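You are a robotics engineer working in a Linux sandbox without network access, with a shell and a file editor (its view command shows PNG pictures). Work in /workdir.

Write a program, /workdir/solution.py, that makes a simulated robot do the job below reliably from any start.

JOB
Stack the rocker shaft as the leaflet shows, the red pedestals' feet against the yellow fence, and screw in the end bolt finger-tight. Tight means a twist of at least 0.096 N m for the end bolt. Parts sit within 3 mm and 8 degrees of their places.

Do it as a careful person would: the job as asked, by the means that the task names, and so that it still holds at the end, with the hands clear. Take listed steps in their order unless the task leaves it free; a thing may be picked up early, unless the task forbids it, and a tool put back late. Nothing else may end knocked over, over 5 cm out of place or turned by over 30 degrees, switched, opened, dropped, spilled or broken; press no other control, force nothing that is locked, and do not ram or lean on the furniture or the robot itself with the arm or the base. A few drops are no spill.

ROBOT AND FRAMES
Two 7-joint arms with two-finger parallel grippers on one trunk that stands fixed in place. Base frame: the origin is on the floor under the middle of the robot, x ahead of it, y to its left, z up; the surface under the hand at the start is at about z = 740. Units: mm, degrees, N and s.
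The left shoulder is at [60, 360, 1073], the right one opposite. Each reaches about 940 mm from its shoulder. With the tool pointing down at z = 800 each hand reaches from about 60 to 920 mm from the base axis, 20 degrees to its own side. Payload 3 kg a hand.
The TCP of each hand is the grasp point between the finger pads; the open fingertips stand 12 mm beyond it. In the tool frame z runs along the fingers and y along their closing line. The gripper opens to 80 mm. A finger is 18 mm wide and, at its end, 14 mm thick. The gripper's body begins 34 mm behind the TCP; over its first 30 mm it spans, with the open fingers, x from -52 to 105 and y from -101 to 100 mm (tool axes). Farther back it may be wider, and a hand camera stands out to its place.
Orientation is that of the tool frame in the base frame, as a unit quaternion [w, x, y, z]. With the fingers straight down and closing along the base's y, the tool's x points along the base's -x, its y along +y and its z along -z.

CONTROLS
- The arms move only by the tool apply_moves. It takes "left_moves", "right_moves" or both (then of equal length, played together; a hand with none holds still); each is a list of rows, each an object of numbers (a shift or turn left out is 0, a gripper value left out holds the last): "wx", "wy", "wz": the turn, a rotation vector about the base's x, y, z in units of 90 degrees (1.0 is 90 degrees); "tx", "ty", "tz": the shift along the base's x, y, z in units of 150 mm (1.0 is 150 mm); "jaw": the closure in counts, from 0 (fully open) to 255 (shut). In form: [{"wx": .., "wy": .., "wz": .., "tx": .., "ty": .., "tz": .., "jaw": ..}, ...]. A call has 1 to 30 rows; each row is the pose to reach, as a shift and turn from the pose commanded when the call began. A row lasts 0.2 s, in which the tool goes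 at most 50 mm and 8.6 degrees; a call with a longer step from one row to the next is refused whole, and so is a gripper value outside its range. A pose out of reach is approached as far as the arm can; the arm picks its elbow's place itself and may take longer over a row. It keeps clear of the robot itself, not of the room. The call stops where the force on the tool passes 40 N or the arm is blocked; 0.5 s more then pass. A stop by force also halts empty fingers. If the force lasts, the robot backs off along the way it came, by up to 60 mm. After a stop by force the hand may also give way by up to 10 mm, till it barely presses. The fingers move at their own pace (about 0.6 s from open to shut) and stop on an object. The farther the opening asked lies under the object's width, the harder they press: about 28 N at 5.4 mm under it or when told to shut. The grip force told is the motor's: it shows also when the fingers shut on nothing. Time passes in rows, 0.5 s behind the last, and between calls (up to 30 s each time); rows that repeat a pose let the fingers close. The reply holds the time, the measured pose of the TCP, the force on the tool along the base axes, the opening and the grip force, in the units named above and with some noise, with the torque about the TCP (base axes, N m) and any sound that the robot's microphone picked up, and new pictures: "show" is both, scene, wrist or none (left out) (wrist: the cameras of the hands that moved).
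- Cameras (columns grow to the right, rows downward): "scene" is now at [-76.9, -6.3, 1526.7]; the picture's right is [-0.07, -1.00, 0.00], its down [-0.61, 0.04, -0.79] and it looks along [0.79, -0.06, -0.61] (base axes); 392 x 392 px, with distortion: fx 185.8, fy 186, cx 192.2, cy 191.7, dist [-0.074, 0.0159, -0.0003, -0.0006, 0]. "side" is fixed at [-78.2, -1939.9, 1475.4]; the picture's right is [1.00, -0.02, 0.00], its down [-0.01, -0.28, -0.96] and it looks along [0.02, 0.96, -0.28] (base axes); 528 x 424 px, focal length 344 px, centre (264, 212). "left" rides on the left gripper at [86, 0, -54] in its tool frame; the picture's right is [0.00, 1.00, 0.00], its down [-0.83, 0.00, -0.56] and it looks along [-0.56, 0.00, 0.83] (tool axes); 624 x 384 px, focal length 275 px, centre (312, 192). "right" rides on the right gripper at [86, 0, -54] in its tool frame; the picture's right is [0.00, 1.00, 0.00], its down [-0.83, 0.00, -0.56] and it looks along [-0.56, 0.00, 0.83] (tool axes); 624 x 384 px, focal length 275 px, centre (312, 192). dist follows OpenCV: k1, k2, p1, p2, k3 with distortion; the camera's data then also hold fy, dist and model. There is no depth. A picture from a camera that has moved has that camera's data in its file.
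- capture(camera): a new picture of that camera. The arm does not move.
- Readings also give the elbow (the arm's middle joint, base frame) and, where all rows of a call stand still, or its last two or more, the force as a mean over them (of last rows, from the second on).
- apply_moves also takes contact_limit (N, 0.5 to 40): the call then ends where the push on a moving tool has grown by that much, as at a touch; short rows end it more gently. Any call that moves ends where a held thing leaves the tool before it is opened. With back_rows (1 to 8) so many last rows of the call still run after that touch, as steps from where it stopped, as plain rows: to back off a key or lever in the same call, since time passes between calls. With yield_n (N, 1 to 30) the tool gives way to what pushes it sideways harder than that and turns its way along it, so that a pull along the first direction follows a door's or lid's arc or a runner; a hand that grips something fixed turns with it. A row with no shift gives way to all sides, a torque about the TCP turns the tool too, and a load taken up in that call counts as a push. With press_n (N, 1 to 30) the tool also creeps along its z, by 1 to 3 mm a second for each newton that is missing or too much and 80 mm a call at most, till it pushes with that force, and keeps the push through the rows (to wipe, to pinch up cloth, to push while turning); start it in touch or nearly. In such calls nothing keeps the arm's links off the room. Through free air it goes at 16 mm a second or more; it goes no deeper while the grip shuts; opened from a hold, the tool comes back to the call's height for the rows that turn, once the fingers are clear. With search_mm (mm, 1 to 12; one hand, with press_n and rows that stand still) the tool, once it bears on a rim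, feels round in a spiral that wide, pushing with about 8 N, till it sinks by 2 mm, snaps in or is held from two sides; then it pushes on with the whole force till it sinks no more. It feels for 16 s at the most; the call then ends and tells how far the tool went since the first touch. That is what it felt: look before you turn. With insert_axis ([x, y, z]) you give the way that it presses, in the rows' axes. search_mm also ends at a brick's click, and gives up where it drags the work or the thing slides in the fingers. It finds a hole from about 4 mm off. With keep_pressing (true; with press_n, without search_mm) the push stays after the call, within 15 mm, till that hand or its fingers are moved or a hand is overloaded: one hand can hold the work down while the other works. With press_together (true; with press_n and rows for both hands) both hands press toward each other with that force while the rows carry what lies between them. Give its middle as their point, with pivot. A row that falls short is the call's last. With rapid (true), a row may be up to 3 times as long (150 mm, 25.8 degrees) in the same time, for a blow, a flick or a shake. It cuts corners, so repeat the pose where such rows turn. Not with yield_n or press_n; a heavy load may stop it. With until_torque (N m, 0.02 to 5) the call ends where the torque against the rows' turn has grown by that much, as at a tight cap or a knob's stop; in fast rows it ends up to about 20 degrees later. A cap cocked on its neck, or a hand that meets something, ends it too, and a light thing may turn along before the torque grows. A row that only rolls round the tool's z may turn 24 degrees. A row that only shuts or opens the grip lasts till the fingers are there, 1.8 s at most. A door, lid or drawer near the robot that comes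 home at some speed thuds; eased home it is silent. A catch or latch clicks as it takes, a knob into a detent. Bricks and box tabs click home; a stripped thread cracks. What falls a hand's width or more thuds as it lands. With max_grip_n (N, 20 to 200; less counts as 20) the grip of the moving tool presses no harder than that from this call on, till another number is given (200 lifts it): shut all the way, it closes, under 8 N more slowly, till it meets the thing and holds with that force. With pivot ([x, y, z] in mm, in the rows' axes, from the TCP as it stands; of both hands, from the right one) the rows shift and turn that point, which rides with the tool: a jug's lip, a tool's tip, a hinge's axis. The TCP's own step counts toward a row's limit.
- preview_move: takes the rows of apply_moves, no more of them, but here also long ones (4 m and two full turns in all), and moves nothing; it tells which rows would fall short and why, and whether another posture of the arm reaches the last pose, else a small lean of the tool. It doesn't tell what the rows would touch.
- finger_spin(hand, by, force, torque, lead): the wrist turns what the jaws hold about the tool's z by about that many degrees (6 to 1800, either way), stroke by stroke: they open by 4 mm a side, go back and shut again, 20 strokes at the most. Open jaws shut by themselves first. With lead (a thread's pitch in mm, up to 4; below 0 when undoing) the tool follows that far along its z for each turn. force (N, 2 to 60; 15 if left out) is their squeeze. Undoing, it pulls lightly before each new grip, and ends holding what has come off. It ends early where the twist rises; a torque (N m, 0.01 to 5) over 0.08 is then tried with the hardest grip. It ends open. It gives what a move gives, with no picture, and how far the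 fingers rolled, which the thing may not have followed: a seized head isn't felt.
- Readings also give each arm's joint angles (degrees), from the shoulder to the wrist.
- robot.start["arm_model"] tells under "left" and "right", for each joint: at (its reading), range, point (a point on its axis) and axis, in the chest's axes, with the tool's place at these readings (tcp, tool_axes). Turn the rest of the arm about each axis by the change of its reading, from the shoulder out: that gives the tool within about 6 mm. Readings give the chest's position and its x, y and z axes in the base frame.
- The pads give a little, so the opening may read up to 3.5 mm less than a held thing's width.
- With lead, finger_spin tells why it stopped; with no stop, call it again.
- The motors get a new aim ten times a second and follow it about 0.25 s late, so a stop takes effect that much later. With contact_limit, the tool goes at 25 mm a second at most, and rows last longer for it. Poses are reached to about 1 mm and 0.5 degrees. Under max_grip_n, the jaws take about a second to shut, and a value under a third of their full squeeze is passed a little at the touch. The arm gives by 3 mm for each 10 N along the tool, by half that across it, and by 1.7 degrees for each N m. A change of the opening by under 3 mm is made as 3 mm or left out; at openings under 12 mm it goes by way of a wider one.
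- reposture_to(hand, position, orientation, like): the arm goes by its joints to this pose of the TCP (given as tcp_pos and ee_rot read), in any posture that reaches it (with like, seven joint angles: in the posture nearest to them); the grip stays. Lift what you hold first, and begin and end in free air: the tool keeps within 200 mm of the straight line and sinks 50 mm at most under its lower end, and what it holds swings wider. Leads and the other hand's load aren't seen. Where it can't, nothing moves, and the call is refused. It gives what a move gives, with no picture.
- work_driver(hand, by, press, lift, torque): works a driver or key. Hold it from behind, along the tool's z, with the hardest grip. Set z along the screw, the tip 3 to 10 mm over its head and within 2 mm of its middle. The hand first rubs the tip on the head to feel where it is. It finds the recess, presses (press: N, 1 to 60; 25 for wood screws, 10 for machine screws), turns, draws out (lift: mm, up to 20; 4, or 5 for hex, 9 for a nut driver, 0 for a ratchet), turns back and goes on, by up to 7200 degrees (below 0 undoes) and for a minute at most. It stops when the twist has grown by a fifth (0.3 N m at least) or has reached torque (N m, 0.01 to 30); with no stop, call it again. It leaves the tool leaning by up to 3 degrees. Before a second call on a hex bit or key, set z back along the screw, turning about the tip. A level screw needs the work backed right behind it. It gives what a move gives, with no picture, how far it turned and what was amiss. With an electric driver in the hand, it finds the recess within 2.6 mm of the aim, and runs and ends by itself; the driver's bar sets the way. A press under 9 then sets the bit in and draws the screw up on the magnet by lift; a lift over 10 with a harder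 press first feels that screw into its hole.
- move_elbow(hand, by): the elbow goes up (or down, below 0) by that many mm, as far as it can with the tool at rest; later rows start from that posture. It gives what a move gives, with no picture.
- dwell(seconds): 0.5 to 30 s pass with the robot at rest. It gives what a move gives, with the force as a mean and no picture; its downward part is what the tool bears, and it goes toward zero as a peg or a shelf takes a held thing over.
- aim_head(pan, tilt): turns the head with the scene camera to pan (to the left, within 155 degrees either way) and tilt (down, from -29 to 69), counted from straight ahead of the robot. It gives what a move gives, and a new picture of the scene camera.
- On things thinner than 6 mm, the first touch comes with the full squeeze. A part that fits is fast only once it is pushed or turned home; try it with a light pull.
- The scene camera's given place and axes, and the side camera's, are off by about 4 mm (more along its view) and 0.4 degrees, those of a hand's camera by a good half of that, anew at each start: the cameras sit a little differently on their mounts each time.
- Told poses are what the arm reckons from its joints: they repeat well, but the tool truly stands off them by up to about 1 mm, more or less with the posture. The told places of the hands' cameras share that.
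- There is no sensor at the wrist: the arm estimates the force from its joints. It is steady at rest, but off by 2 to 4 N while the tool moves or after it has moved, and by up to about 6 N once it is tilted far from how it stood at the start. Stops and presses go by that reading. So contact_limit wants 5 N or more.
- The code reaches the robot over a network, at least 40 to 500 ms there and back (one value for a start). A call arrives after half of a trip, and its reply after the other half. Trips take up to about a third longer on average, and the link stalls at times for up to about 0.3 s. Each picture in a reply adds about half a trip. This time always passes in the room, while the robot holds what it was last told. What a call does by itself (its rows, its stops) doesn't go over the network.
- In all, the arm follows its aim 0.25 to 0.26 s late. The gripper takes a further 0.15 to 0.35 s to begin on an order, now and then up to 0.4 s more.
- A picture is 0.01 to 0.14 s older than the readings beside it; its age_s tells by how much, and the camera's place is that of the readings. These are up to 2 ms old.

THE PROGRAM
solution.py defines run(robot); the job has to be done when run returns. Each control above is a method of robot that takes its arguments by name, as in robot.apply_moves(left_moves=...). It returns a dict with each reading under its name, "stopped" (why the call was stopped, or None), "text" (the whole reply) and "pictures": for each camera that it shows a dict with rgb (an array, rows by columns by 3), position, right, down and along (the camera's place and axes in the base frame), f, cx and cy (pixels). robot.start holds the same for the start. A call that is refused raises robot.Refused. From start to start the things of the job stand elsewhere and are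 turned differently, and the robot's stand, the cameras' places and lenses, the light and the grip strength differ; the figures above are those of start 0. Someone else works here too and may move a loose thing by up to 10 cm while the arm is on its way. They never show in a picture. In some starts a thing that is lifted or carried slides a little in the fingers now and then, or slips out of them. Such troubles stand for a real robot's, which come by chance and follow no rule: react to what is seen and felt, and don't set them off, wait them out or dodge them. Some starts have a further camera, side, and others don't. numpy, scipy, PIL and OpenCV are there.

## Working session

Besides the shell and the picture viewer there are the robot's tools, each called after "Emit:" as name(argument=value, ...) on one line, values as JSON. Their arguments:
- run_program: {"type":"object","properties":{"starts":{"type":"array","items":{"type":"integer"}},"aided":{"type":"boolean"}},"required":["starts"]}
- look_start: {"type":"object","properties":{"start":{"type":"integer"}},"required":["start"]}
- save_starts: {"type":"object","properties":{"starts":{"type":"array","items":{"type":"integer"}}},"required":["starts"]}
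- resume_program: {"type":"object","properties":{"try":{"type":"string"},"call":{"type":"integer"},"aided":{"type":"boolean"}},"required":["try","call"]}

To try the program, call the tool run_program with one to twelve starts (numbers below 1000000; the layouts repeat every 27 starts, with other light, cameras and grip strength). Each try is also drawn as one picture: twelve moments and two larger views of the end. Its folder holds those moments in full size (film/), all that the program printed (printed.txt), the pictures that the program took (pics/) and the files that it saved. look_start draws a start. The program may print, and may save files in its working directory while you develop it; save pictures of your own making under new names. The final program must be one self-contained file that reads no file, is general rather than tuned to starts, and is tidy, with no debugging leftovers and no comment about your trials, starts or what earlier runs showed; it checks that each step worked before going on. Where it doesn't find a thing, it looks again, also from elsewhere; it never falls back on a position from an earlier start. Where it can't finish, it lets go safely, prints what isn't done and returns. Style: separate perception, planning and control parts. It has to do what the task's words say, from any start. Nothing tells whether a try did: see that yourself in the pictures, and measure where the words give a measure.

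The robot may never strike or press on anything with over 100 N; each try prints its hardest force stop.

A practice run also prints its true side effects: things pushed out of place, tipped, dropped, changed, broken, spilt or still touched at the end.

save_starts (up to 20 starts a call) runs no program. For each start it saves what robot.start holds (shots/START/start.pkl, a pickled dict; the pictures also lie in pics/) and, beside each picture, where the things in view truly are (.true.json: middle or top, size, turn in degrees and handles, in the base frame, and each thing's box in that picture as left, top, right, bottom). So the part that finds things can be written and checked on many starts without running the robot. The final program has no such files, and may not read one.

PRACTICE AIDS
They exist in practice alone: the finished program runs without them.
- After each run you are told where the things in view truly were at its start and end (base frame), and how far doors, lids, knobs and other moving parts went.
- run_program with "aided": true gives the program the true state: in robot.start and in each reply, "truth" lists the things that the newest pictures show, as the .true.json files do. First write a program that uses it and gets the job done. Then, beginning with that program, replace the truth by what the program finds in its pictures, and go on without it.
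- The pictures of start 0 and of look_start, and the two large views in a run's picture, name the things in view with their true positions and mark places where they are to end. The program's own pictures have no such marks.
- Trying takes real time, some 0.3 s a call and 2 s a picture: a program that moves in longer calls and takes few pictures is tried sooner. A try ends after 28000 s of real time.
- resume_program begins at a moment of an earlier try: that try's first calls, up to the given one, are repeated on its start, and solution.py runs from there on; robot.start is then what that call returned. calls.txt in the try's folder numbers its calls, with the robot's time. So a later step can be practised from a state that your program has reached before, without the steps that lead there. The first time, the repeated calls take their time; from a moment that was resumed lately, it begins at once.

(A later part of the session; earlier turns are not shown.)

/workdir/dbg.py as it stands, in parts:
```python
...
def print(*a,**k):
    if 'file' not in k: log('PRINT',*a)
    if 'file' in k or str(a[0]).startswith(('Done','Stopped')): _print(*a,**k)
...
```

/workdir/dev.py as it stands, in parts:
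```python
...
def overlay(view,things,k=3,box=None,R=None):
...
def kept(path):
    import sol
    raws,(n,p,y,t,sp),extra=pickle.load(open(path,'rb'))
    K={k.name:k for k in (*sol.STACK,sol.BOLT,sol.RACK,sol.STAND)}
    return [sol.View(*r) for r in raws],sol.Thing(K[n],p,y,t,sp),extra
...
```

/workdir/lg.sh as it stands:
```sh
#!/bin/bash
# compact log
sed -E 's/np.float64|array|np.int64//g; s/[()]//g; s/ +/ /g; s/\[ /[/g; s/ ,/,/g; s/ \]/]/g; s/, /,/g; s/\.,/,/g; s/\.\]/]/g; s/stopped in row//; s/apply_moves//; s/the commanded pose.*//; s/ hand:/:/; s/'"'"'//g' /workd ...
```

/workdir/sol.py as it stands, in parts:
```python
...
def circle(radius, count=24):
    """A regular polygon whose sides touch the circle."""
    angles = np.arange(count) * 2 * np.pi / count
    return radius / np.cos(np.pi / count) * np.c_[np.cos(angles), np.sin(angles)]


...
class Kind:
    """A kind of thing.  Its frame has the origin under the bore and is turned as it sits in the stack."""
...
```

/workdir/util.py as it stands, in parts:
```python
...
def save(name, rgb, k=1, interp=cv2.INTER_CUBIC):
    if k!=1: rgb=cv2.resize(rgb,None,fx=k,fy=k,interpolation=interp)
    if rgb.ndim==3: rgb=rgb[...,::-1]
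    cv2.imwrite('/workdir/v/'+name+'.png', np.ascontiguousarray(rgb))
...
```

Emit:
run_program(starts=[0,4,15,18,21,7], aided=true)

```text
start 0: the program ran to its end; ended at 310 s after 74 calls; force stops 0; side effects: none; picture: runs/028_start0/film.png
truly, at the start (base frame, mm): exhaust rocker middle [592.0, 214.0, 747.0], turned 85.0 degrees; rocker pedestal middle [576.0, -24.0, 749.0], turned 175.0 degrees; intake rocker middle [579.0, 64.0, 747.0], turned 135.0 degrees; spacer spring middle [803.0, -254.0, 750.0], turned 45.0 degrees; intake rocker middle [641.0, 215.0, 747.0], turned 85.0 degrees; rocker pedestal middle [765.0, -148.0, 749.0], turned 169.0 degrees; exhaust rocker middle [674.0, 104.0, 747.0], turned -102.0 degrees; copper ring middle [605.0, -125.0, 766.0], turned -86.0 degrees; oil feed banjo middle [748.0, -243.0, 745.0], turned -11.0 degrees; copper ring middle [605.0, -175.0, 766.0], turned -95.0 degrees; exhaust rocker middle [744.0, 119.0, 747.0], turned -77.0 degrees; rocker pedestal middle [797.0, -1.0, 749.0], turned -74.0 degrees; intake rocker middle [742.0, 225.0, 747.0], turned -99.0 degrees; spacer spring middle [497.0, -66.0, 750.0], turned -146.0 degrees; intake rocker middle [834.0, 104.0, 747.0], turned -178.0 degrees; rocker pedestal middle [844.0, -166.0, 749.0], turned -173.0 degrees
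truly, at the end (base frame, mm): exhaust rocker middle [592.0, 214.0, 747.0], turned 85.0 degrees; rocker pedestal middle [576.0, -24.0, 749.0], turned 175.0 degrees; intake rocker middle [579.0, 64.0, 747.0], turned 135.0 degrees; spacer spring middle [803.0, -254.0, 750.0], turned 45.0 degrees; intake rocker middle [641.0, 215.0, 747.0], turned 85.0 degrees; rocker pedestal middle [765.0, -148.0, 749.0], turned 169.0 degrees; exhaust rocker middle [674.0, 104.0, 747.0], turned -102.0 degrees; copper ring middle [605.0, -125.0, 766.0], turned -86.0 degrees; oil feed banjo middle [748.0, -243.0, 745.0], turned -11.0 degrees; copper ring middle [605.0, -175.0, 766.0], turned -95.0 degrees; exhaust rocker middle [744.0, 119.0, 747.0], turned -77.0 degrees; rocker pedestal middle [797.0, -1.0, 749.0], turned -74.0 degrees; intake rocker middle [742.0, 225.0, 747.0], turned -99.0 degrees; spacer spring middle [497.0, -66.0, 750.0], turned -146.0 degrees; intake rocker middle [834.0, 104.0, 747.0], turned -178.0 degrees; rocker pedestal middle [844.0, -166.0, 749.0], turned -173.0 degrees
Done: the shaft is stacked and its end bolt is tight.

start 4: the program ran to its end; ended at 469 s after 148 calls; force stops 0; side effects: none; picture: runs/028_start4/film.png
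truly, at the start (base frame, mm): exhaust rocker middle [464.0, 289.0, 747.0], turned 114.0 degrees; rocker pedestal middle [624.0, -25.0, 749.0], turned -87.0 degrees; intake rocker middle [488.0, 191.0, 747.0], turned 147.0 degrees; spacer spring middle [730.0, -161.0, 750.0], turned 54.0 degrees; intake rocker middle [564.0, 264.0, 747.0], turned -99.0 degrees; rocker pedestal middle [642.0, -113.0, 749.0], turned -56.0 degrees; exhaust rocker middle [615.0, 230.0, 747.0], turned -89.0 degrees; oil feed banjo middle [564.0, -232.0, 745.0], turned -152.0 degrees; exhaust rocker middle [758.0, 111.0, 747.0], turned -80.0 degrees; rocker pedestal middle [772.0, -31.0, 749.0], turned 171.0 degrees; intake rocker middle [685.0, 273.0, 747.0], turned 139.0 degrees; spacer spring middle [589.0, 107.0, 750.0], turned -170.0 degrees; intake rocker middle [839.0, 137.0, 747.0], turned -78.0 degrees; rocker pedestal middle [659.0, -225.0, 749.0], turned 97.0 degrees; exhaust rocker middle [792.0, 226.0, 747.0], turned -84.0 degrees; end bolt middle [457.0, -131.0, 752.0], turned 20.0 degrees
truly, at the end (base frame, mm): exhaust rocker middle [464.0, 289.0, 747.0], turned 114.0 degrees; rocker pedestal middle [624.0, -25.0, 749.0], turned -87.0 degrees; intake rocker middle [488.0, 191.0, 747.0], turned 147.0 degrees; spacer spring middle [730.0, -161.0, 750.0], turned 54.0 degrees; intake rocker middle [564.0, 264.0, 747.0], turned -99.0 degrees; rocker pedestal middle [642.0, -113.0, 749.0], turned -56.0 degrees; exhaust rocker middle [615.0, 230.0, 747.0], turned -89.0 degrees; copper ring middle [415.0, 66.0, 766.0], turned -73.0 degrees; oil feed banjo middle [564.0, -232.0, 745.0], turned -152.0 degrees; copper ring middle [426.0, 17.0, 766.0], turned -82.0 degrees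; exhaust rocker middle [758.0, 111.0, 747.0], turned -80.0 degrees; rocker pedestal middle [772.0, -31.0, 749.0], turned 171.0 degrees; intake rocker middle [685.0, 273.0, 747.0], turned 139.0 degrees; spacer spring middle [589.0, 107.0, 750.0], turned -170.0 degrees; intake rocker middle [839.0, 137.0, 747.0], turned -78.0 degrees; rocker pedestal middle [659.0, -225.0, 749.0], turned 97.0 degrees
Done: the shaft is stacked and its end bolt is tight.

start 15: the program ran to its end; ended at 500 s after 159 calls; force stops 0; side effects: none; picture: runs/028_start15/film.png
truly, at the start (base frame, mm): exhaust rocker middle [491.0, 141.0, 747.0], turned -54.0 degrees; rocker pedestal middle [709.0, -100.0, 749.0], turned -159.0 degrees; intake rocker middle [540.0, 37.0, 747.0], turned -11.0 degrees; spacer spring middle [562.0, -43.0, 750.0], turned -122.0 degrees; intake rocker middle [593.0, 189.0, 747.0], turned -49.0 degrees; rocker pedestal middle [724.0, -287.0, 749.0], turned 25.0 degrees; exhaust rocker middle [618.0, 94.0, 747.0], turned -73.0 degrees; copper ring middle [591.0, -122.0, 766.0], turned -84.0 degrees; oil feed banjo middle [499.0, -218.0, 745.0], turned 115.0 degrees; copper ring middle [593.0, -172.0, 766.0], turned -93.0 degrees; exhaust rocker middle [733.0, 90.0, 747.0], turned -69.0 degrees; rocker pedestal middle [837.0, -136.0, 749.0], turned -16.0 degrees; intake rocker middle [760.0, 183.0, 747.0], turned 80.0 degrees; spacer spring middle [846.0, -27.0, 750.0], turned -93.0 degrees; intake rocker middle [829.0, 87.0, 747.0], turned 52.0 degrees; rocker pedestal middle [836.0, -222.0, 749.0], turned -97.0 degrees
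truly, at the end (base frame, mm): exhaust rocker middle [491.0, 141.0, 747.0], turned -54.0 degrees; rocker pedestal middle [709.0, -100.0, 749.0], turned -159.0 degrees; intake rocker middle [540.0, 37.0, 747.0], turned -11.0 degrees; spacer spring middle [562.0, -43.0, 750.0], turned -122.0 degrees; intake rocker middle [593.0, 189.0, 747.0], turned -49.0 degrees; rocker pedestal middle [724.0, -287.0, 749.0], turned 25.0 degrees; exhaust rocker middle [618.0, 94.0, 747.0], turned -73.0 degrees; copper ring middle [591.0, -122.0, 766.0], turned -84.0 degrees; oil feed banjo middle [499.0, -218.0, 745.0], turned 115.0 degrees; copper ring middle [464.0, -135.0, 742.0], turned -104.0 degrees; exhaust rocker middle [733.0, 90.0, 747.0], turned -69.0 degrees; rocker pedestal middle [837.0, -136.0, 749.0], turned -16.0 degrees; intake rocker middle [760.0, 183.0, 747.0], turned 80.0 degrees; spacer spring middle [846.0, -27.0, 750.0], turned -93.0 degrees; intake rocker middle [829.0, 87.0, 747.0], turned 52.0 degrees; rocker pedestal middle [836.0, -222.0, 749.0], turned -97.0 degrees
Done: the shaft is stacked and its end bolt is tight.

start 18: the program ran to its end; ended at 509 s after 148 calls; force stops 0; side effects: none; picture: runs/028_start18/film.png
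truly, at the start (base frame, mm): exhaust rocker middle [574.0, 299.0, 747.0], turned 157.0 degrees; rocker pedestal middle [707.0, -34.0, 749.0], turned -117.0 degrees; intake rocker middle [552.0, 129.0, 747.0], turned -140.0 degrees; spacer spring middle [717.0, -221.0, 750.0], turned 54.0 degrees; intake rocker middle [645.0, 323.0, 747.0], turned -84.0 degrees; rocker pedestal middle [778.0, -54.0, 749.0], turned -93.0 degrees; exhaust rocker middle [658.0, 192.0, 747.0], turned 166.0 degrees; copper ring middle [618.0, -88.0, 766.0], turned -86.0 degrees; oil feed banjo middle [474.0, 33.0, 745.0], turned -144.0 degrees; copper ring middle [618.0, -138.0, 766.0], turned -95.0 degrees; exhaust rocker middle [738.0, 161.0, 747.0], turned -82.0 degrees; rocker pedestal middle [847.0, -52.0, 749.0], turned 164.0 degrees; intake rocker middle [746.0, 291.0, 747.0], turned -85.0 degrees; spacer spring middle [756.0, -359.0, 750.0], turned 126.0 degrees; intake rocker middle [851.0, 71.0, 747.0], turned 38.0 degrees; rocker pedestal middle [831.0, -198.0, 749.0], turned -97.0 degrees
truly, at the end (base frame, mm): exhaust rocker middle [574.0, 299.0, 747.0], turned 157.0 degrees; rocker pedestal middle [707.0, -34.0, 749.0], turned -117.0 degrees; intake rocker middle [552.0, 129.0, 747.0], turned -140.0 degrees; spacer spring middle [717.0, -221.0, 750.0], turned 54.0 degrees; intake rocker middle [645.0, 323.0, 747.0], turned -84.0 degrees; rocker pedestal middle [778.0, -54.0, 749.0], turned -93.0 degrees; exhaust rocker middle [658.0, 192.0, 747.0], turned 166.0 degrees; copper ring middle [606.0, -131.0, 766.0], turned -94.0 degrees; oil feed banjo middle [474.0, 33.0, 745.0], turned -144.0 degrees; copper ring middle [600.0, -180.0, 766.0], turned -103.0 degrees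; exhaust rocker middle [738.0, 161.0, 747.0], turned -82.0 degrees; rocker pedestal middle [847.0, -52.0, 749.0], turned 164.0 degrees; intake rocker middle [746.0, 291.0, 747.0], turned -85.0 degrees; spacer spring middle [756.0, -359.0, 750.0], turned 126.0 degrees; intake rocker middle [851.0, 71.0, 747.0], turned 38.0 degrees; rocker pedestal middle [831.0, -198.0, 749.0], turned -97.0 degrees
Done: the shaft is stacked and its end bolt is tight.

start 21: the program ran to its end; ended at 332 s after 74 calls; force stops 0; side effects: none; picture: runs/028_start21/film.png
truly, at the start (base frame, mm): exhaust rocker middle [614.0, 132.0, 747.0], turned 87.0 degrees; rocker pedestal middle [702.0, -201.0, 749.0], turned -27.0 degrees; intake rocker middle [530.0, -70.0, 747.0], turned -2.0 degrees; spacer spring middle [855.0, -81.0, 750.0], turned 34.0 degrees; intake rocker middle [680.0, 117.0, 747.0], turned -90.0 degrees; rocker pedestal middle [702.0, -344.0, 749.0], turned -113.0 degrees; exhaust rocker middle [654.0, -7.0, 747.0], turned -82.0 degrees; copper ring middle [521.0, -146.0, 766.0], turned -56.0 degrees; oil feed banjo middle [799.0, -487.0, 745.0], turned 84.0 degrees; copper ring middle [546.0, -189.0, 766.0], turned -65.0 degrees; exhaust rocker middle [774.0, 34.0, 747.0], turned -62.0 degrees; rocker pedestal middle [772.0, -252.0, 749.0], turned -93.0 degrees; intake rocker middle [740.0, 125.0, 747.0], turned -113.0 degrees; spacer spring middle [841.0, -298.0, 750.0], turned 84.0 degrees; intake rocker middle [795.0, -102.0, 747.0], turned 78.0 degrees; rocker pedestal middle [813.0, -350.0, 749.0], turned -71.0 degrees
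truly, at the end (base frame, mm): exhaust rocker middle [614.0, 132.0, 747.0], turned 87.0 degrees; rocker pedestal middle [702.0, -201.0, 749.0], turned -27.0 degrees; intake rocker middle [530.0, -70.0, 747.0], turned -2.0 degrees; spacer spring middle [855.0, -81.0, 750.0], turned 34.0 degrees; intake rocker middle [680.0, 117.0, 747.0], turned -90.0 degrees; rocker pedestal middle [702.0, -344.0, 749.0], turned -113.0 degrees; exhaust rocker middle [654.0, -7.0, 747.0], turned -82.0 degrees; copper ring middle [521.0, -146.0, 766.0], turned -56.0 degrees; oil feed banjo middle [799.0, -487.0, 745.0], turned 84.0 degrees; copper ring middle [546.0, -189.0, 766.0], turned -65.0 degrees; exhaust rocker middle [774.0, 34.0, 747.0], turned -62.0 degrees; rocker pedestal middle [772.0, -252.0, 749.0], turned -93.0 degrees; intake rocker middle [740.0, 125.0, 747.0], turned -113.0 degrees; spacer spring middle [841.0, -298.0, 750.0], turned 84.0 degrees; intake rocker middle [795.0, -102.0, 747.0], turned 78.0 degrees; rocker pedestal middle [813.0, -350.0, 749.0], turned -71.0 degrees
Done: the shaft is stacked and its end bolt is tight.

start 7: the program ran to its end; ended at 328 s after 74 calls; force stops 0; side effects: none; picture: runs/028_start7/film.png
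truly, at the start (base frame, mm): exhaust rocker middle [588.0, 154.0, 747.0], turned -105.0 degrees; rocker pedestal middle [730.0, -197.0, 749.0], turned 1.0 degrees; intake rocker middle [550.0, -41.0, 747.0], turned 134.0 degrees; spacer spring middle [704.0, -475.0, 750.0], turned -168.0 degrees; intake rocker middle [574.0, 62.0, 747.0], turned -81.0 degrees; rocker pedestal middle [624.0, -277.0, 749.0], turned -168.0 degrees; exhaust rocker middle [670.0, 0.0, 747.0], turned -50.0 degrees; copper ring middle [491.0, -161.0, 766.0], turned -86.0 degrees; oil feed banjo middle [634.0, -86.0, 745.0], turned -176.0 degrees; copper ring middle [492.0, -211.0, 766.0], turned -95.0 degrees; exhaust rocker middle [746.0, 34.0, 747.0], turned -86.0 degrees; rocker pedestal middle [793.0, -276.0, 749.0], turned -165.0 degrees; intake rocker middle [666.0, 133.0, 747.0], turned -93.0 degrees; spacer spring middle [805.0, -204.0, 750.0], turned 47.0 degrees; intake rocker middle [821.0, -59.0, 747.0], turned -85.0 degrees; rocker pedestal middle [661.0, -377.0, 749.0], turned 56.0 degrees
truly, at the end (base frame, mm): exhaust rocker middle [588.0, 154.0, 747.0], turned -105.0 degrees; rocker pedestal middle [730.0, -197.0, 749.0], turned 1.0 degrees; intake rocker middle [550.0, -41.0, 747.0], turned 134.0 degrees; spacer spring middle [704.0, -475.0, 750.0], turned -168.0 degrees; intake rocker middle [574.0, 62.0, 747.0], turned -81.0 degrees; rocker pedestal middle [624.0, -277.0, 749.0], turned -168.0 degrees; exhaust rocker middle [670.0, 0.0, 747.0], turned -50.0 degrees; copper ring middle [491.0, -161.0, 766.0], turned -86.0 degrees; oil feed banjo middle [634.0, -86.0, 745.0], turned -176.0 degrees; copper ring middle [492.0, -211.0, 766.0], turned -95.0 degrees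; exhaust rocker middle [746.0, 34.0, 747.0], turned -86.0 degrees; rocker pedestal middle [793.0, -276.0, 749.0], turned -165.0 degrees; intake rocker middle [666.0, 133.0, 747.0], turned -93.0 degrees; spacer spring middle [805.0, -204.0, 750.0], turned 47.0 degrees; intake rocker middle [821.0, -59.0, 747.0], turned -85.0 degrees; rocker pedestal middle [661.0, -377.0, 749.0], turned 56.0 degrees
Done: the shaft is stacked and its end bolt is tight.
```

```bash
cd /workdir; ./lg.sh 028_start0 | cut -c1-420; ./lg.sh 028_start21 | cut -c1-260 | grep -v spun | head -12
```

```text
[15 52] SURVEY#1 True 20 [710.1 -0.5 740] -0.1 {left: [709.9,-0.6,1020.9],right: [710.2,-0.4,1022.1]} [end bolt,[652.5,-237.5,740],0.0]
[15 52] ACTION 0 end bolt stack,right,end bolt,[652.5,-237.5,766,150,0,0],room 30,open 24,None 1s
[21 75] table#2 end bolt 1 s0.58 [653.8,-238.5,740],1,0.0 moved [1.3 -1. -0] err None
[22 79] table#3 end bolt 2 s0.50 [653.9,-238.4,740],-1,0.0 moved [0.2 0.1 -0] err None
[27 92] hand#4 s0.16 end bolt [-0.5,-0.1,-0.2],0.4,2.0 w 16.1 true tilt None
[28 96] above [710.4 -0.3 1057.4 89.9 -2. 0] on [710.4 -0.3 1046.4 89.9 -2. 0] end [710.2 -0.4 1022.1] []
[29 97] rest [-0.06,0.1,9.24,-0.43,0.14,-0.09] [-0.2 0.7 0.2] 16.1 []
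[30 99] n0,0,0 [-0.06,0.0,9.34,0.06,0.14,-0.08] [0.2 1.4 0.3] 16.1 False
[31 102] stop  6 [710.1 0.3 1047] [0.4 0. 1.1] 16.1  10 right: the force on the tool changed by as much as was asked; the commanded
[32 103] touch [-0.26,0.6,-1.36,0.06,0.22,-0.16] [1.8 2.2 0.5] 16.1 []
[34 105] n1.5,0,0 [1.74,0.4,9.24,0.06,0.22,-0.32] [-0.7 -0.2 -0.7] 16.1 False
[35 108] stop  6 [712. -0.2 1049.5] [-0.4 0. 1.1] 16.1  9 right: the force on the tool changed by as much as was asked; the commanded 
[36 109] touch [1.54,0.3,1.14,0.06,0.22,-0.32] [-0.2 0. 0.7] 16.1 []
[38 111] n3,0,0 [3.74,0.0,9.54,0.22,-0.27,0.17] [-0.9 -0.7 -1.4] 16.1 False
[39 113] stop  6 [714.3 -0.2 1049.5] [0.8 0.4 1.8] 16.1  8 right: the force on the tool changed by as much as was asked; the commanded 
[40 114] touch [3.84,0.2,1.24,0.22,-0.27,0.17] [0.7 0.5 1.3] 16.1 []
[42 116] n0,3,0 [-0.56,3.2,9.24,-0.42,0.22,-0.33] [1.2 -0.8 -0.7] 16.1 False
[43 119] stop  6 [709.9 2.8 1049.6] [0.5 -0.2 0.9] 16.1  9 right: the force on the tool changed by as much as was asked; the commanded 
[44 120] touch [-0.46,3.3,1.24,-0.42,0.22,-0.33] [0.2 -0.1 0.6] 16.1 []
[46 122] n-4.5,0,0 [-4.56,-0.7,9.24,0.22,-0.27,0.17] [0.5 0.5 0] 16.1 False
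[47 125] stop  6 [706.1 -0.6 1049.6] [-0.5 -0.4 2.4] 16.1  8 right: the force on the tool changed by as much as was asked; the commanded 
[48 126] touch [-4.36,-0.2,1.24,0.22,-0.27,0.17] [-0.4 -0.4 2.4] 16.1 []
[50 128] n0,0,0 [-0.16,0.2,9.44,-0.27,0.14,0.08] [0. 0.1 -1] 16.1 False
[51 130] stop  6 [710.2 0.3 1047.3] [1. -0.5 1.7] 16.1  9 right: the force on the tool changed by as much as was asked; the commanded 
[52 131] touch [-0.16,0.6,-1.06,-0.27,0.22,0.16] [1. -0.7 1.4] 16.1 []
[54 134] pressed [-0.06,0.6,-1.06,-0.27,0.22,0.16] [-2.8 -1.8 4.9] 16.1 []
[56 138] turned [0.14,-0.3,-1.76,-120.1,0.33,0.03] [-1.8 -3. 4.2] 16.1 []
[56 138] t: 137.7
left_tcp_pos: [559.6,500.3,1090.0]
left_ee_rot: [-0.002,0.956,0.001,0.294]
left_wrist_force: [0.3,-0.7,1.0]
left_mean force: [0.33,-0.64,0.86]
left_ft_torque: [-0.03,0.03,0.09]
left_grip_width: 79.8
left_grasp_force: 0.0
left_joint angles: [11.5,-19.4,-28.2,147.2,2.5,17.2,-
[58 140] pull [0.14,-0.3,-1.76,-120.1,0.25,-0.12] [-1.2 -2.8 -1.8] 16.1 []
[60 143] back [0.14,-0.3,-1.76,-120.1,0.33,0.03] [-1.6 -3.5 4.3] 16.1 []
[61 212] None | t: 211.9 / left_tcp_pos: [559.8,500.3,1089.9] / left_ee_rot: [-0.002,0.956,0.001,0.294] / left_wrist_force: [-0.8,-1.4,1.6] / left_mean force: [-0.76,-1.44,1.65] / left_ft_torque: [0.02,0.07,0.16] / left_grip_width: 79.8 / left_grasp_force: 0.0 / left_joint angles: [11.7,-19.4,-28.4,147.2,2.3,17.1,-199.8] / left_elbow: [31.9,406.0,1395.1] / right_tcp_pos: [709.4,-0.3,1043.6] / right_ee_rot: [-0.014
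[62 213] spun [-0.96,0.0,-4.86,-120.44,0.15,0.68] [0.2 -1.1 0.6] 26.5 []
[63 272] None | t: 272.5 / left_tcp_pos: [559.7,500.3,1089.9] / left_ee_rot: [-0.002,0.956,0.001,0.294] / left_wrist_force: [-1.7,-0.9,1.8] / left_mean force: [-1.66,-0.89,1.83] / left_ft_torque: [0.06,0.03,0.14] / left_grip_width: 79.8 / left_grasp_force: 0.0 / left_joint angles: [11.9,-19.5,-28.5,147.2,2.1,17.1,-199.7] / left_elbow: [31.9,406.0,1395.1] / right_tcp_pos: [710.1,-0.8,1040.0] / right_ee_rot: [-0.01,
[64 273] spun [-0.36,-0.5,-8.36,-160.4,0.54,0.09] [0.3 -0.5 -0.5] 26.5 []
[65 294] stop finger_spin None [710.1 0. 1040.2] [-0.3 -0.2 0.7] 26.5 the twist at the wrist rose to the torque asked for
[65 294] the twist at the wrist rose to the torque asked for | t: 294.1 / left_tcp_pos: [559.8,500.3,1089.9] / left_ee_rot: [-0.002,0.956,0.001,0.294] / left_wrist_force: [-0.9,0.5,2.1] / left_mean force: [-0.79,0.5,2.15] / left_ft_torque: [-0.1,0.1,0.24] / left_grip_width: 79.8 / left_grasp_force: 0.1 / left_joint angles: [11.9,-19.5,-28.5,147.2,2.1,17.1,-199.7] / left_elbow: [31.9,406.0,1395.1] / right_tcp_pos: [71
[66 295] spun [-0.26,0.3,-8.16,5.01,3.73,0.49] [-0.4 -0.3 0.4] 26.5 []
[68 298] end [-0.46,0.0,31.64,5.01,3.73,0.49] [0. -0.4 -0.4] 26.5 []
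[74 310] PRINT Done: the shaft is stacked and its end bolt is tight.
[15 55] SURVEY#1 True 20 [709.7 -99.8 740] -0.0 {left: [710.1,-99.9,1021.2],right: [709.3,-99.8,1021.6]} [end bolt,[580.5,-290,754],0.0]
[15 55] ACTION 0 end bolt stack,right,end bolt,[580.5,-290,780,72,0,0],room 30,open 32,None 0s
[21 81] table#2 end bolt 1 s0.49 [580.3,-290.8,754],-17,0.0 moved [-0.2 -0.8 -0] err None
[22 85] table#3 end bolt 2 s0.50 [580.5,-290.6,754],-15,0.0 moved [0.1 0.2 -0] err None
[27 100] hand#4 s0.10 end bolt [-0.1,-0.2,-0.2],2.1,0.6 w 16.0 true tilt None
[28 105] above [709.5 -99.7 1056.7 90. -0.6 0] on [709.5 -99.7 1045.7 90. -0.6 0] end [709.3 -99.8 1021.6] []
[29 106] rest [0.2,-0.21,8.77,0.02,0.13,-0.32] [-0.1 -1.8 0.1] 16.0 []
[30 107] n0,0,0 [0.2,-0.11,8.57,0.02,0.21,0.24] [-1.3 -1.9 1] 16.0 False
[31 110] stop  6 [709.4 -100.1 1047.1] [-0.1 -2. 0.8] 16.0  8 right: the force on the tool changed by as much as was asked; the commanded 
[32 111] touch [-0.1,-0.41,-0.63,0.02,0.13,0.32] [-1.4 -3.8 1.1] 16.0 []
[34 114] n1.5,0,0 [1.1,0.19,8.97,0.02,-0.35,-0.16] [-0.7 -0.9 1.2] 16.0 False
[35 116] stop  6 [709.3 -100. 1047.2] [-4.6 -0.7 0.8] 16.0  8 right: the force on the tool changed by as much as was asked; the commanded 
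```

```bash
cd /workdir; for s in 4 15 18; do echo == $s; ./lg.sh 028_start$s | cut -c1-230 | sed '/above/,$d'; done
```

```text
== 4
[15 49] SURVEY#1 True 20 [660.1 99.6 740] 0.2 {left: [659.8,99.5,1021.2],right: [660.4,99.7,1021.6]} [end bolt,[463.6,-65,769.4],109]
[15 49] ACTION 0 end bolt carry,left,end bolt,[475.4,-62.5,771.5,-168,16.1,0],room 30,open 37,[516,84,743.1],51 1s
[22 81] table#2 end bolt 1 s0.34 [488.3,-62.4,757.1],-167,51 moved [24.7 2.6 -12.2] err None
[22 81] PRINT the end bolt needs another approach
[27 88] ACTION 0 end bolt carry,right,end bolt,[478.9,-64.5,769.9,12.7,9.8,0],room 30,open 37,[480,-180,740],0.0 0s
[34 106] table#3 end bolt 1 s0.00 None moved None err None
[34 106] PRINT the end bolt isnt where it was
[47 146] SURVEY#4 True 20 [660.1 99.6 740] 0.2 {left: [659.8,99.5,1021.2],right: [660.4,99.7,1021.6]} [end bolt,[463.6,-63,769.4],109]
[47 146] ACTION 0 end bolt carry,left,end bolt,[475.4,-60.5,771.5,-168,16.1,0],room 30,open 37,[504,84,743.1],51 0s
[53 170] table#5 end bolt 1 s0.33 [499.6,-60.2,757.1],-171,51 moved [36. 2.8 -12.2] err None
[53 170] PRINT the end bolt needs another approach
[55 175] ACTION 0 end bolt carry,right,end bolt,[490.1,-61.8,769.9,9.3,9.8,0],room 30,open 37,[480,-180,740],0.0 1s
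[59 189] table#6 end bolt 1 s0.00 None moved None err None
[59 189] PRINT the end bolt isnt where it was
[72 228] SURVEY#7 True 20 [660.1 99.6 740] 0.2 {left: [659.8,99.5,1021.2],right: [660.4,99.7,1021.6]} [end bolt,[464.6,-68,769.4],109]
[72 228] ACTION 0 end bolt carry,left,end bolt,[476.3,-65.2,771.5,-166.5,16.1,0],room 30,open 37,[504,84,743.1],51 0s
[78 252] table#8 end bolt 1 s0.33 [500.9,-66.7,757.1],-162,51 moved [36.3 1.3 -12.2] err None
[78 252] PRINT the end bolt needs another approach
[80 257] ACTION 0 end bolt carry,right,end bolt,[491.7,-69.6,769.9,17.7,9.8,0],room 30,open 37,[480,-180,740],0.0 1s
[84 271] table#9 end bolt 1 s0.00 None moved None err None
[84 271] PRINT the end bolt isnt where it was
[97 311] SURVEY#10 True 20 [660.1 99.6 740] 0.2 {left: [659.8,99.5,1021.2],right: [660.4,99.7,1021.6]} [end bolt,[466.1,-72,769.4],109]
[97 311] ACTION 0 end bolt carry,left,end bolt,[478,-70.1,771.5,-171,16.1,0],room 30,open 37,[504,84,743.1],51 0s
[103 334] table#11 end bolt 1 s0.35 [488.7,-62.6,757.1],-166,51 moved [22.6 9.4 -12.2] err None
[103 334] PRINT the end bolt needs another approach
[105 338] ACTION 0 end bolt carry,right,end bolt,[479.4,-65,769.9,14.5,9.8,0],room 30,open 37,[480,-180,740],0.0 0s
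[112 357] table#12 end bolt 1 s0.00 None moved None err None
[113 361] table#13 end bolt 2 s0.00 None moved None err None
[117 368] PRINT the fingers didnt close on it
[133 412] SURVEY#14 True 20 [660.1 99.6 740] 0.2 {left: [659.8,99.5,1021.2],right: [660.4,99.7,1021.6]} [end bolt,[464.1,-63,769.4],109]
[133 412] ACTION 0 end bolt carry,left,end bolt,[475.9,-60.5,771.5,-168,16.1,0],room 30,open 37,[516,84,743.1],51 0s
[139 436] table#15 end bolt 1 s0.36 [481.3,-37.5,757.1],-175,51 moved [17.2 25.5 -12.2] err None
[139 436] PRINT the end bolt needs another approach
[141 441] ACTION 0 end bolt carry,right,end bolt,[471.7,-38.4,769.9,5.2,9.8,0],room 30,open 37,[480,-180,740],0.0 1s
[145 457] table#16 end bolt 1 s0.00 None moved None err None
[145 457] PRINT the end bolt isnt where it was
[148 469] PRINT Done: the shaft is stacked and its end bolt is tight.
== 15
[15 48] SURVEY#1 True 20 [710. 0.4 740] -0.3 {left: [709.8,0.5,1021.6],right: [710.1,0.3,1022.4]} [end bolt,[598.5,-268,776],180]
[15 48] ACTION 0 end bolt carry,right,end bolt,[599.8,-270.2,770.4,120,26,0],room 30,open 37,[457.6,-127.6,755.4],109 0s
[21 74] table#2 end bolt 1 s0.34 [612.7,-249.3,769.4],-1,109 moved [14.2 18.7 -6.6] err None
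[21 74] PRINT the end bolt needs another approach
[23 80] ACTION 0 end bolt carry,right,end bolt,[624.7,-249.5,771.5,179,16.1,0],room 30,open 37,[456.5,-135,743.1],51 0s
[25 84] table#3 end bolt 1 s0.38 [651.3,-238.1,757.1],-177,51 moved [38.6 11.2 -12.2] err None
[25 84] PRINT the end bolt needs another approach
[27 88] ACTION 0 end bolt carry,right,end bolt,[641.7,-238.7,769.9,3.5,9.8,0],room 30,open 37,[465,-135,740],0.0 0s
[29 96] table#4 end bolt 1 s0.00 None moved None err None
[29 96] PRINT the end bolt isnt where it was
[42 134] SURVEY#5 True 20 [710. 0.4 740] -0.3 {left: [709.8,0.5,1021.6],right: [710.1,0.3,1022.4]} [end bolt,[566.1,-255.5,769.4],109]
[42 134] ACTION 0 end bolt carry,right,copper ring,[591.8,-171.5,772,120,0,0],room 30,open 36,[465,-135,740],0.0 875s
[49 178] table#6 copper ring 1 s0.80 [593.6,-171.8,764],6,0.0 moved [1.8 -0.3 -0] err [0.6,0.2,-0],9.4,0
[50 181] table#7 copper ring 2 s0.80 [593.6,-171.8,764],11,0.0 moved [0.1 -0. -0] err [0.6,0.2,-0],14.1,0
[60 198] table#8 copper ring 1 s0.86 [464.4,-134.6,740],0,0.0 moved [-0.6 0.4 0] err [0.4,0.4,0],14.0,0
[62 203] ACTION 0 end bolt carry,right,end bolt,[579.6,-263.9,771.5,183,16.1,0],room 30,open 30,[381.5,-180,743.1],51 0s
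[64 207] table#9 end bolt 1 s0.38 [592.6,-272.4,757.1],-177,51 moved [25. -7.9 -12.2] err None
[64 207] PRINT the end bolt needs another approach
[66 212] ACTION 0 end bolt carry,right,end bolt,[583,-272.9,769.9,2.8,9.8,0],room 30,open 37,[390,-180,740],0.0 0s
[68 220] table#10 end bolt 1 s0.30 [603.2,-264.3,757.1],-150,51 moved [10.6 8.1 -0] err None
[69 223] table#11 end bolt 2 s0.00 None moved None err None
[69 223] PRINT the end bolt isnt where it was
[85 263] SURVEY#12 False 19 [710. 0.4 740] -0.3 {left: [709.8,0.5,1021.6],right: [710.1,0.3,1022.4]} [end bolt,[598,-267,776],180]
[92 299] SURVEY#13 True 20 [710. 0.4 740] -0.3 {left: [709.8,0.5,1021.6],right: [710.1,0.3,1022.4]} [end bolt,[517,-261.5,740],0.0]
[92 299] ACTION 0 end bolt stack,right,end bolt,[517,-261.5,766,108,0,0],room 30,open 32,None 0s
[98 323] table#14 end bolt 1 s0.00 None moved None err None
[98 323] PRINT the end bolt isnt where it was
[111 358] SURVEY#15 False 19 [710. 0.4 740] -0.3 {left: [709.8,0.5,1021.6],right: [710.1,0.3,1022.4]} [end bolt,[598,-267.5,776],180]
[118 393] SURVEY#16 True 20 [710. 0.4 740] -0.3 {left: [709.8,0.5,1021.6],right: [710.1,0.3,1022.4]} [end bolt,[517,-262.5,762],180]
[118 393] ACTION 0 end bolt carry,left,end bolt,[517,-260,756.4,-90,26,0],room 30,open 37,[495,244.6,755.4],109 0s
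[125 427] table#17 end bolt 1 s0.49 [505.7,-266.6,755.4],21,109 moved [-11.3 -4.1 -6.6] err None
[125 427] PRINT the end bolt needs another approach
[127 434] ACTION 0 end bolt carry,right,end bolt,[516.9,-262.3,757.5,201.1,16.1,0],room 30,open 30,[471.5,-135,743.1],51 0s
[134 450] table#18 end bolt 1 s0.42 [505.9,-266.6,755.4],21,109 moved [0.2 0.1 -0] err [-9.1,-3.6,18.4],-0.2,109
[135 453] table#19 end bolt 2 s0.38 [505.8,-266.2,755.3],19,109 moved [-0.1 0.4 -0] err [-9.2,-3.2,18.3],-2.0,109
[142 469] stop  5 [476.2 -134.8 758.7] [1.8 -2.5 2.5] 22.6  8 right: the force on the tool changed by as much as was asked; the commanded 
[145 473] table#20 end bolt 1 s0.63 [465.8,-134.9,740],-24,0.0 moved [-5.6 0.1 -3.1] err None
[150 481] ACTION 0 end bolt stack,right,end bolt,[465.8,-134.9,766,125.6,0,0],room 30,open 32,None 0s
[152 486] table#21 end bolt 1 s0.56 [468.8,-139.6,740],-1,0.0 moved [3. -4.6 -0] err None
[153 488] table#22 end bolt 2 s0.48 [467.5,-138.6,762],-159,180 moved [-1.3 1. 22] err None
[153 488] PRINT the end bolt needs another approach
[159 500] PRINT Done: the shaft is stacked and its end bolt is tight.
== 18
[14 53] SURVEY#1 True 20 [709.8 50.7 740] 0.1 {left: [710.3,50.6,1022.1],right: [709.3,50.9,1021.6]} [end bolt,[618,-233.5,776],180]
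[14 53] ACTION 0 end bolt carry,left,end bolt,[616.2,-231.7,770.4,-46.5,26,0],room 30,open 37,[495,184.6,755.4],109 0s
[21 90] table#2 end bolt 1 s0.35 [627.3,-237.9,757.1],153,51 moved [9.3 -4.4 -18.9] err None
[21 90] PRINT the end bolt needs another approach
[23 98] ACTION 0 end bolt carry,right,end bolt,[618.8,-233.5,769.9,-27.5,9.8,0],room 30,open 30,[510,-165,740],0.0 0s
[31 120] table#3 end bolt 1 s0.35 [623.1,-228.4,757.1],0,51 moved [-4.3 9.6 0] err None
[31 120] PRINT the end bolt needs another approach
[34 131] ACTION 0 end bolt drag,right,black washer,[661.4,-235.5,778.5,231.4,0,0],room 30,open 80,[537.3,-278,764],0.0 885s
[36 166] table#4 black washer 1 s0.75 [617.6,-187.8,764],8,0.0 moved [0.3 0.2 -0] err None
[37 170] table#5 black washer 2 s0.77 [617.8,-187.6,764],16,0.0 moved [0.2 0.2 -0] err [-0.2,0.4,-0],11.1,0
[39 177] stop  5 [673.9 -221.4 779.8] [1.4 0.7 -0.2] 79.6  18 right: the force on the tool changed by as much as was asked; the commanded
[42 186] table#6 black washer 1 s0.00 None moved None err None
[42 186] PRINT the black washer isnt where it was
[57 250] SURVEY#7 True 20 [709.8 50.7 740] 0.1 {left: [710.3,50.6,1022.1],right: [709.3,50.9,1021.6]} [end bolt,[603,-224.5,754],0.0]
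[57 250] ACTION 0 end bolt stack,right,end bolt,[603,-224.5,780,168,0,0],room 30,open 32,None 0s
[64 278] table#8 end bolt 1 s0.38 [593.2,-221.8,757.1],-30,51 moved [-9.8 2.7 3.1] err None
[64 278] PRINT the end bolt needs another approach
[66 284] ACTION 0 end bolt carry,right,end bolt,[601.5,-226.6,769.9,149.7,9.8,0],room 30,open 37,[495,-165,740],0.0 0s
[68 290] table#9 end bolt 1 s0.37 [588.1,-223.3,757.1],-37,51 moved [-5.1 -1.5 0] err None
[69 294] table#10 end bolt 2 s0.34 [587,-224.1,757.1],-30,51 moved [-1.1 -0.9 0] err None
[79 316] table#11 end bolt 1 s0.39 [497.2,-167.2,762],34,180 moved [2.2 -2.2 22] err None
[84 327] ACTION 0 end bolt drag,left,end bolt,[460.5,-126.1,773,-147.1,0,-0],room 30,open 80,[417.2,-17.2,762],180 6s
[91 348] table#12 end bolt 1 s0.43 [497.4,-157.7,740],6,0.0 moved [0.1 9.5 -22] err None
[91 348] PRINT the end bolt needs another approach
[93 354] ACTION 0 end bolt stack,left,end bolt,[497.4,-157.7,766,-143.8,0,0],room 30,open 32,None 0s
[95 359] table#13 end bolt 1 s0.43 [495.1,-170.3,743.1],45,51 moved [-2.3 -12.6 3.1] err None
[95 359] PRINT the end bolt needs another approach
[97 364] ACTION 0 end bolt carry,left,end bolt,[501.9,-163.6,755.9,-135.3,9.8,0],room 30,open 37,[495,195,740],0.0 0s
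[99 370] table#14 end bolt 1 s0.50 [494.7,-168,743.1],40,51 moved [-0.4 2.4 0] err None
[100 374] table#15 end bolt 2 s0.37 [494.8,-168.1,743.1],42,51 moved [0.1 -0.1 0] err None
[104 382] PRINT the fingers didnt close on it
[120 427] SURVEY#16 True 20 [709.8 50.7 740] 0.1 {left: [710.3,50.6,1022.1],right: [709.3,50.9,1021.6]} [end bolt,[656.6,-272.1,755.4],109]
[120 427] ACTION 0 end bolt carry,right,end bolt,[664.2,-281.5,757.5,129,16.1,0],room 30,open 37,[459,-84,743.1],51 0s
[126 454] table#17 end bolt 1 s0.40 [658.4,-273.7,755.4],-50,109 moved [1.8 -1.5 -0] err None
[127 458] table#18 end bolt 2 s0.37 [658.6,-273.5,755.3],-51,109 moved [0.2 0.2 -0] err None
[137 481] table#19 end bolt 1 s0.39 [467.3,-83.5,740],332,0.0 moved [8.4 0.4 -3.1] err None
[142 490] ACTION 0 end bolt stack,right,end bolt,[467.3,-83.5,766,122.2,0,0],room 30,open 32,None 0s
[144 496] table#20 end bolt 1 s0.43 [467.4,-84.7,740],307,0.0 moved [0.1 -1.2 -0] err None
[145 498] table#21 end bolt 2 s0.38 [457.4,-84.2,743.1],1,51 moved [-10. 0.5 3.1] err None
[145 498] PRINT the end bolt needs another approach
[148 509] PRINT Done: the shaft is stacked and its end bolt is tight.
```

```bash
cd /workdir; export OMP_NUM_THREADS=1; cat > t28.py <<'E'
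from dev import *
import sol
ims=[]
def crop(v,t,k=5,R=(42,42)):
    return np.hstack([overlay(v,[t],k,R=R), overlay(v,[sol.replace(t,kind=sol.Kind('x','grey',22,((sol.circle(.01),10,12),),bore=0))],k,R=R)])
for f in ('028_start15/019','028_start15/022','028_start18/018','028_start0/003','028_start7/003','028_start21/003'):
    V,t,_=kept(f'runs/{f}_table.pkl')
    ims.append(crop(V[-1],t))
print([i.shape for i in ims])
save('a',np.vstack([np.hstack(ims[k:k+2]) for k in (0,2,4)]))
E
python3 t28.py
```

```text
[(420, 840, 3), (420, 840, 3), (420, 840, 3), (420, 840, 3), (420, 840, 3), (420, 840, 3)]
```

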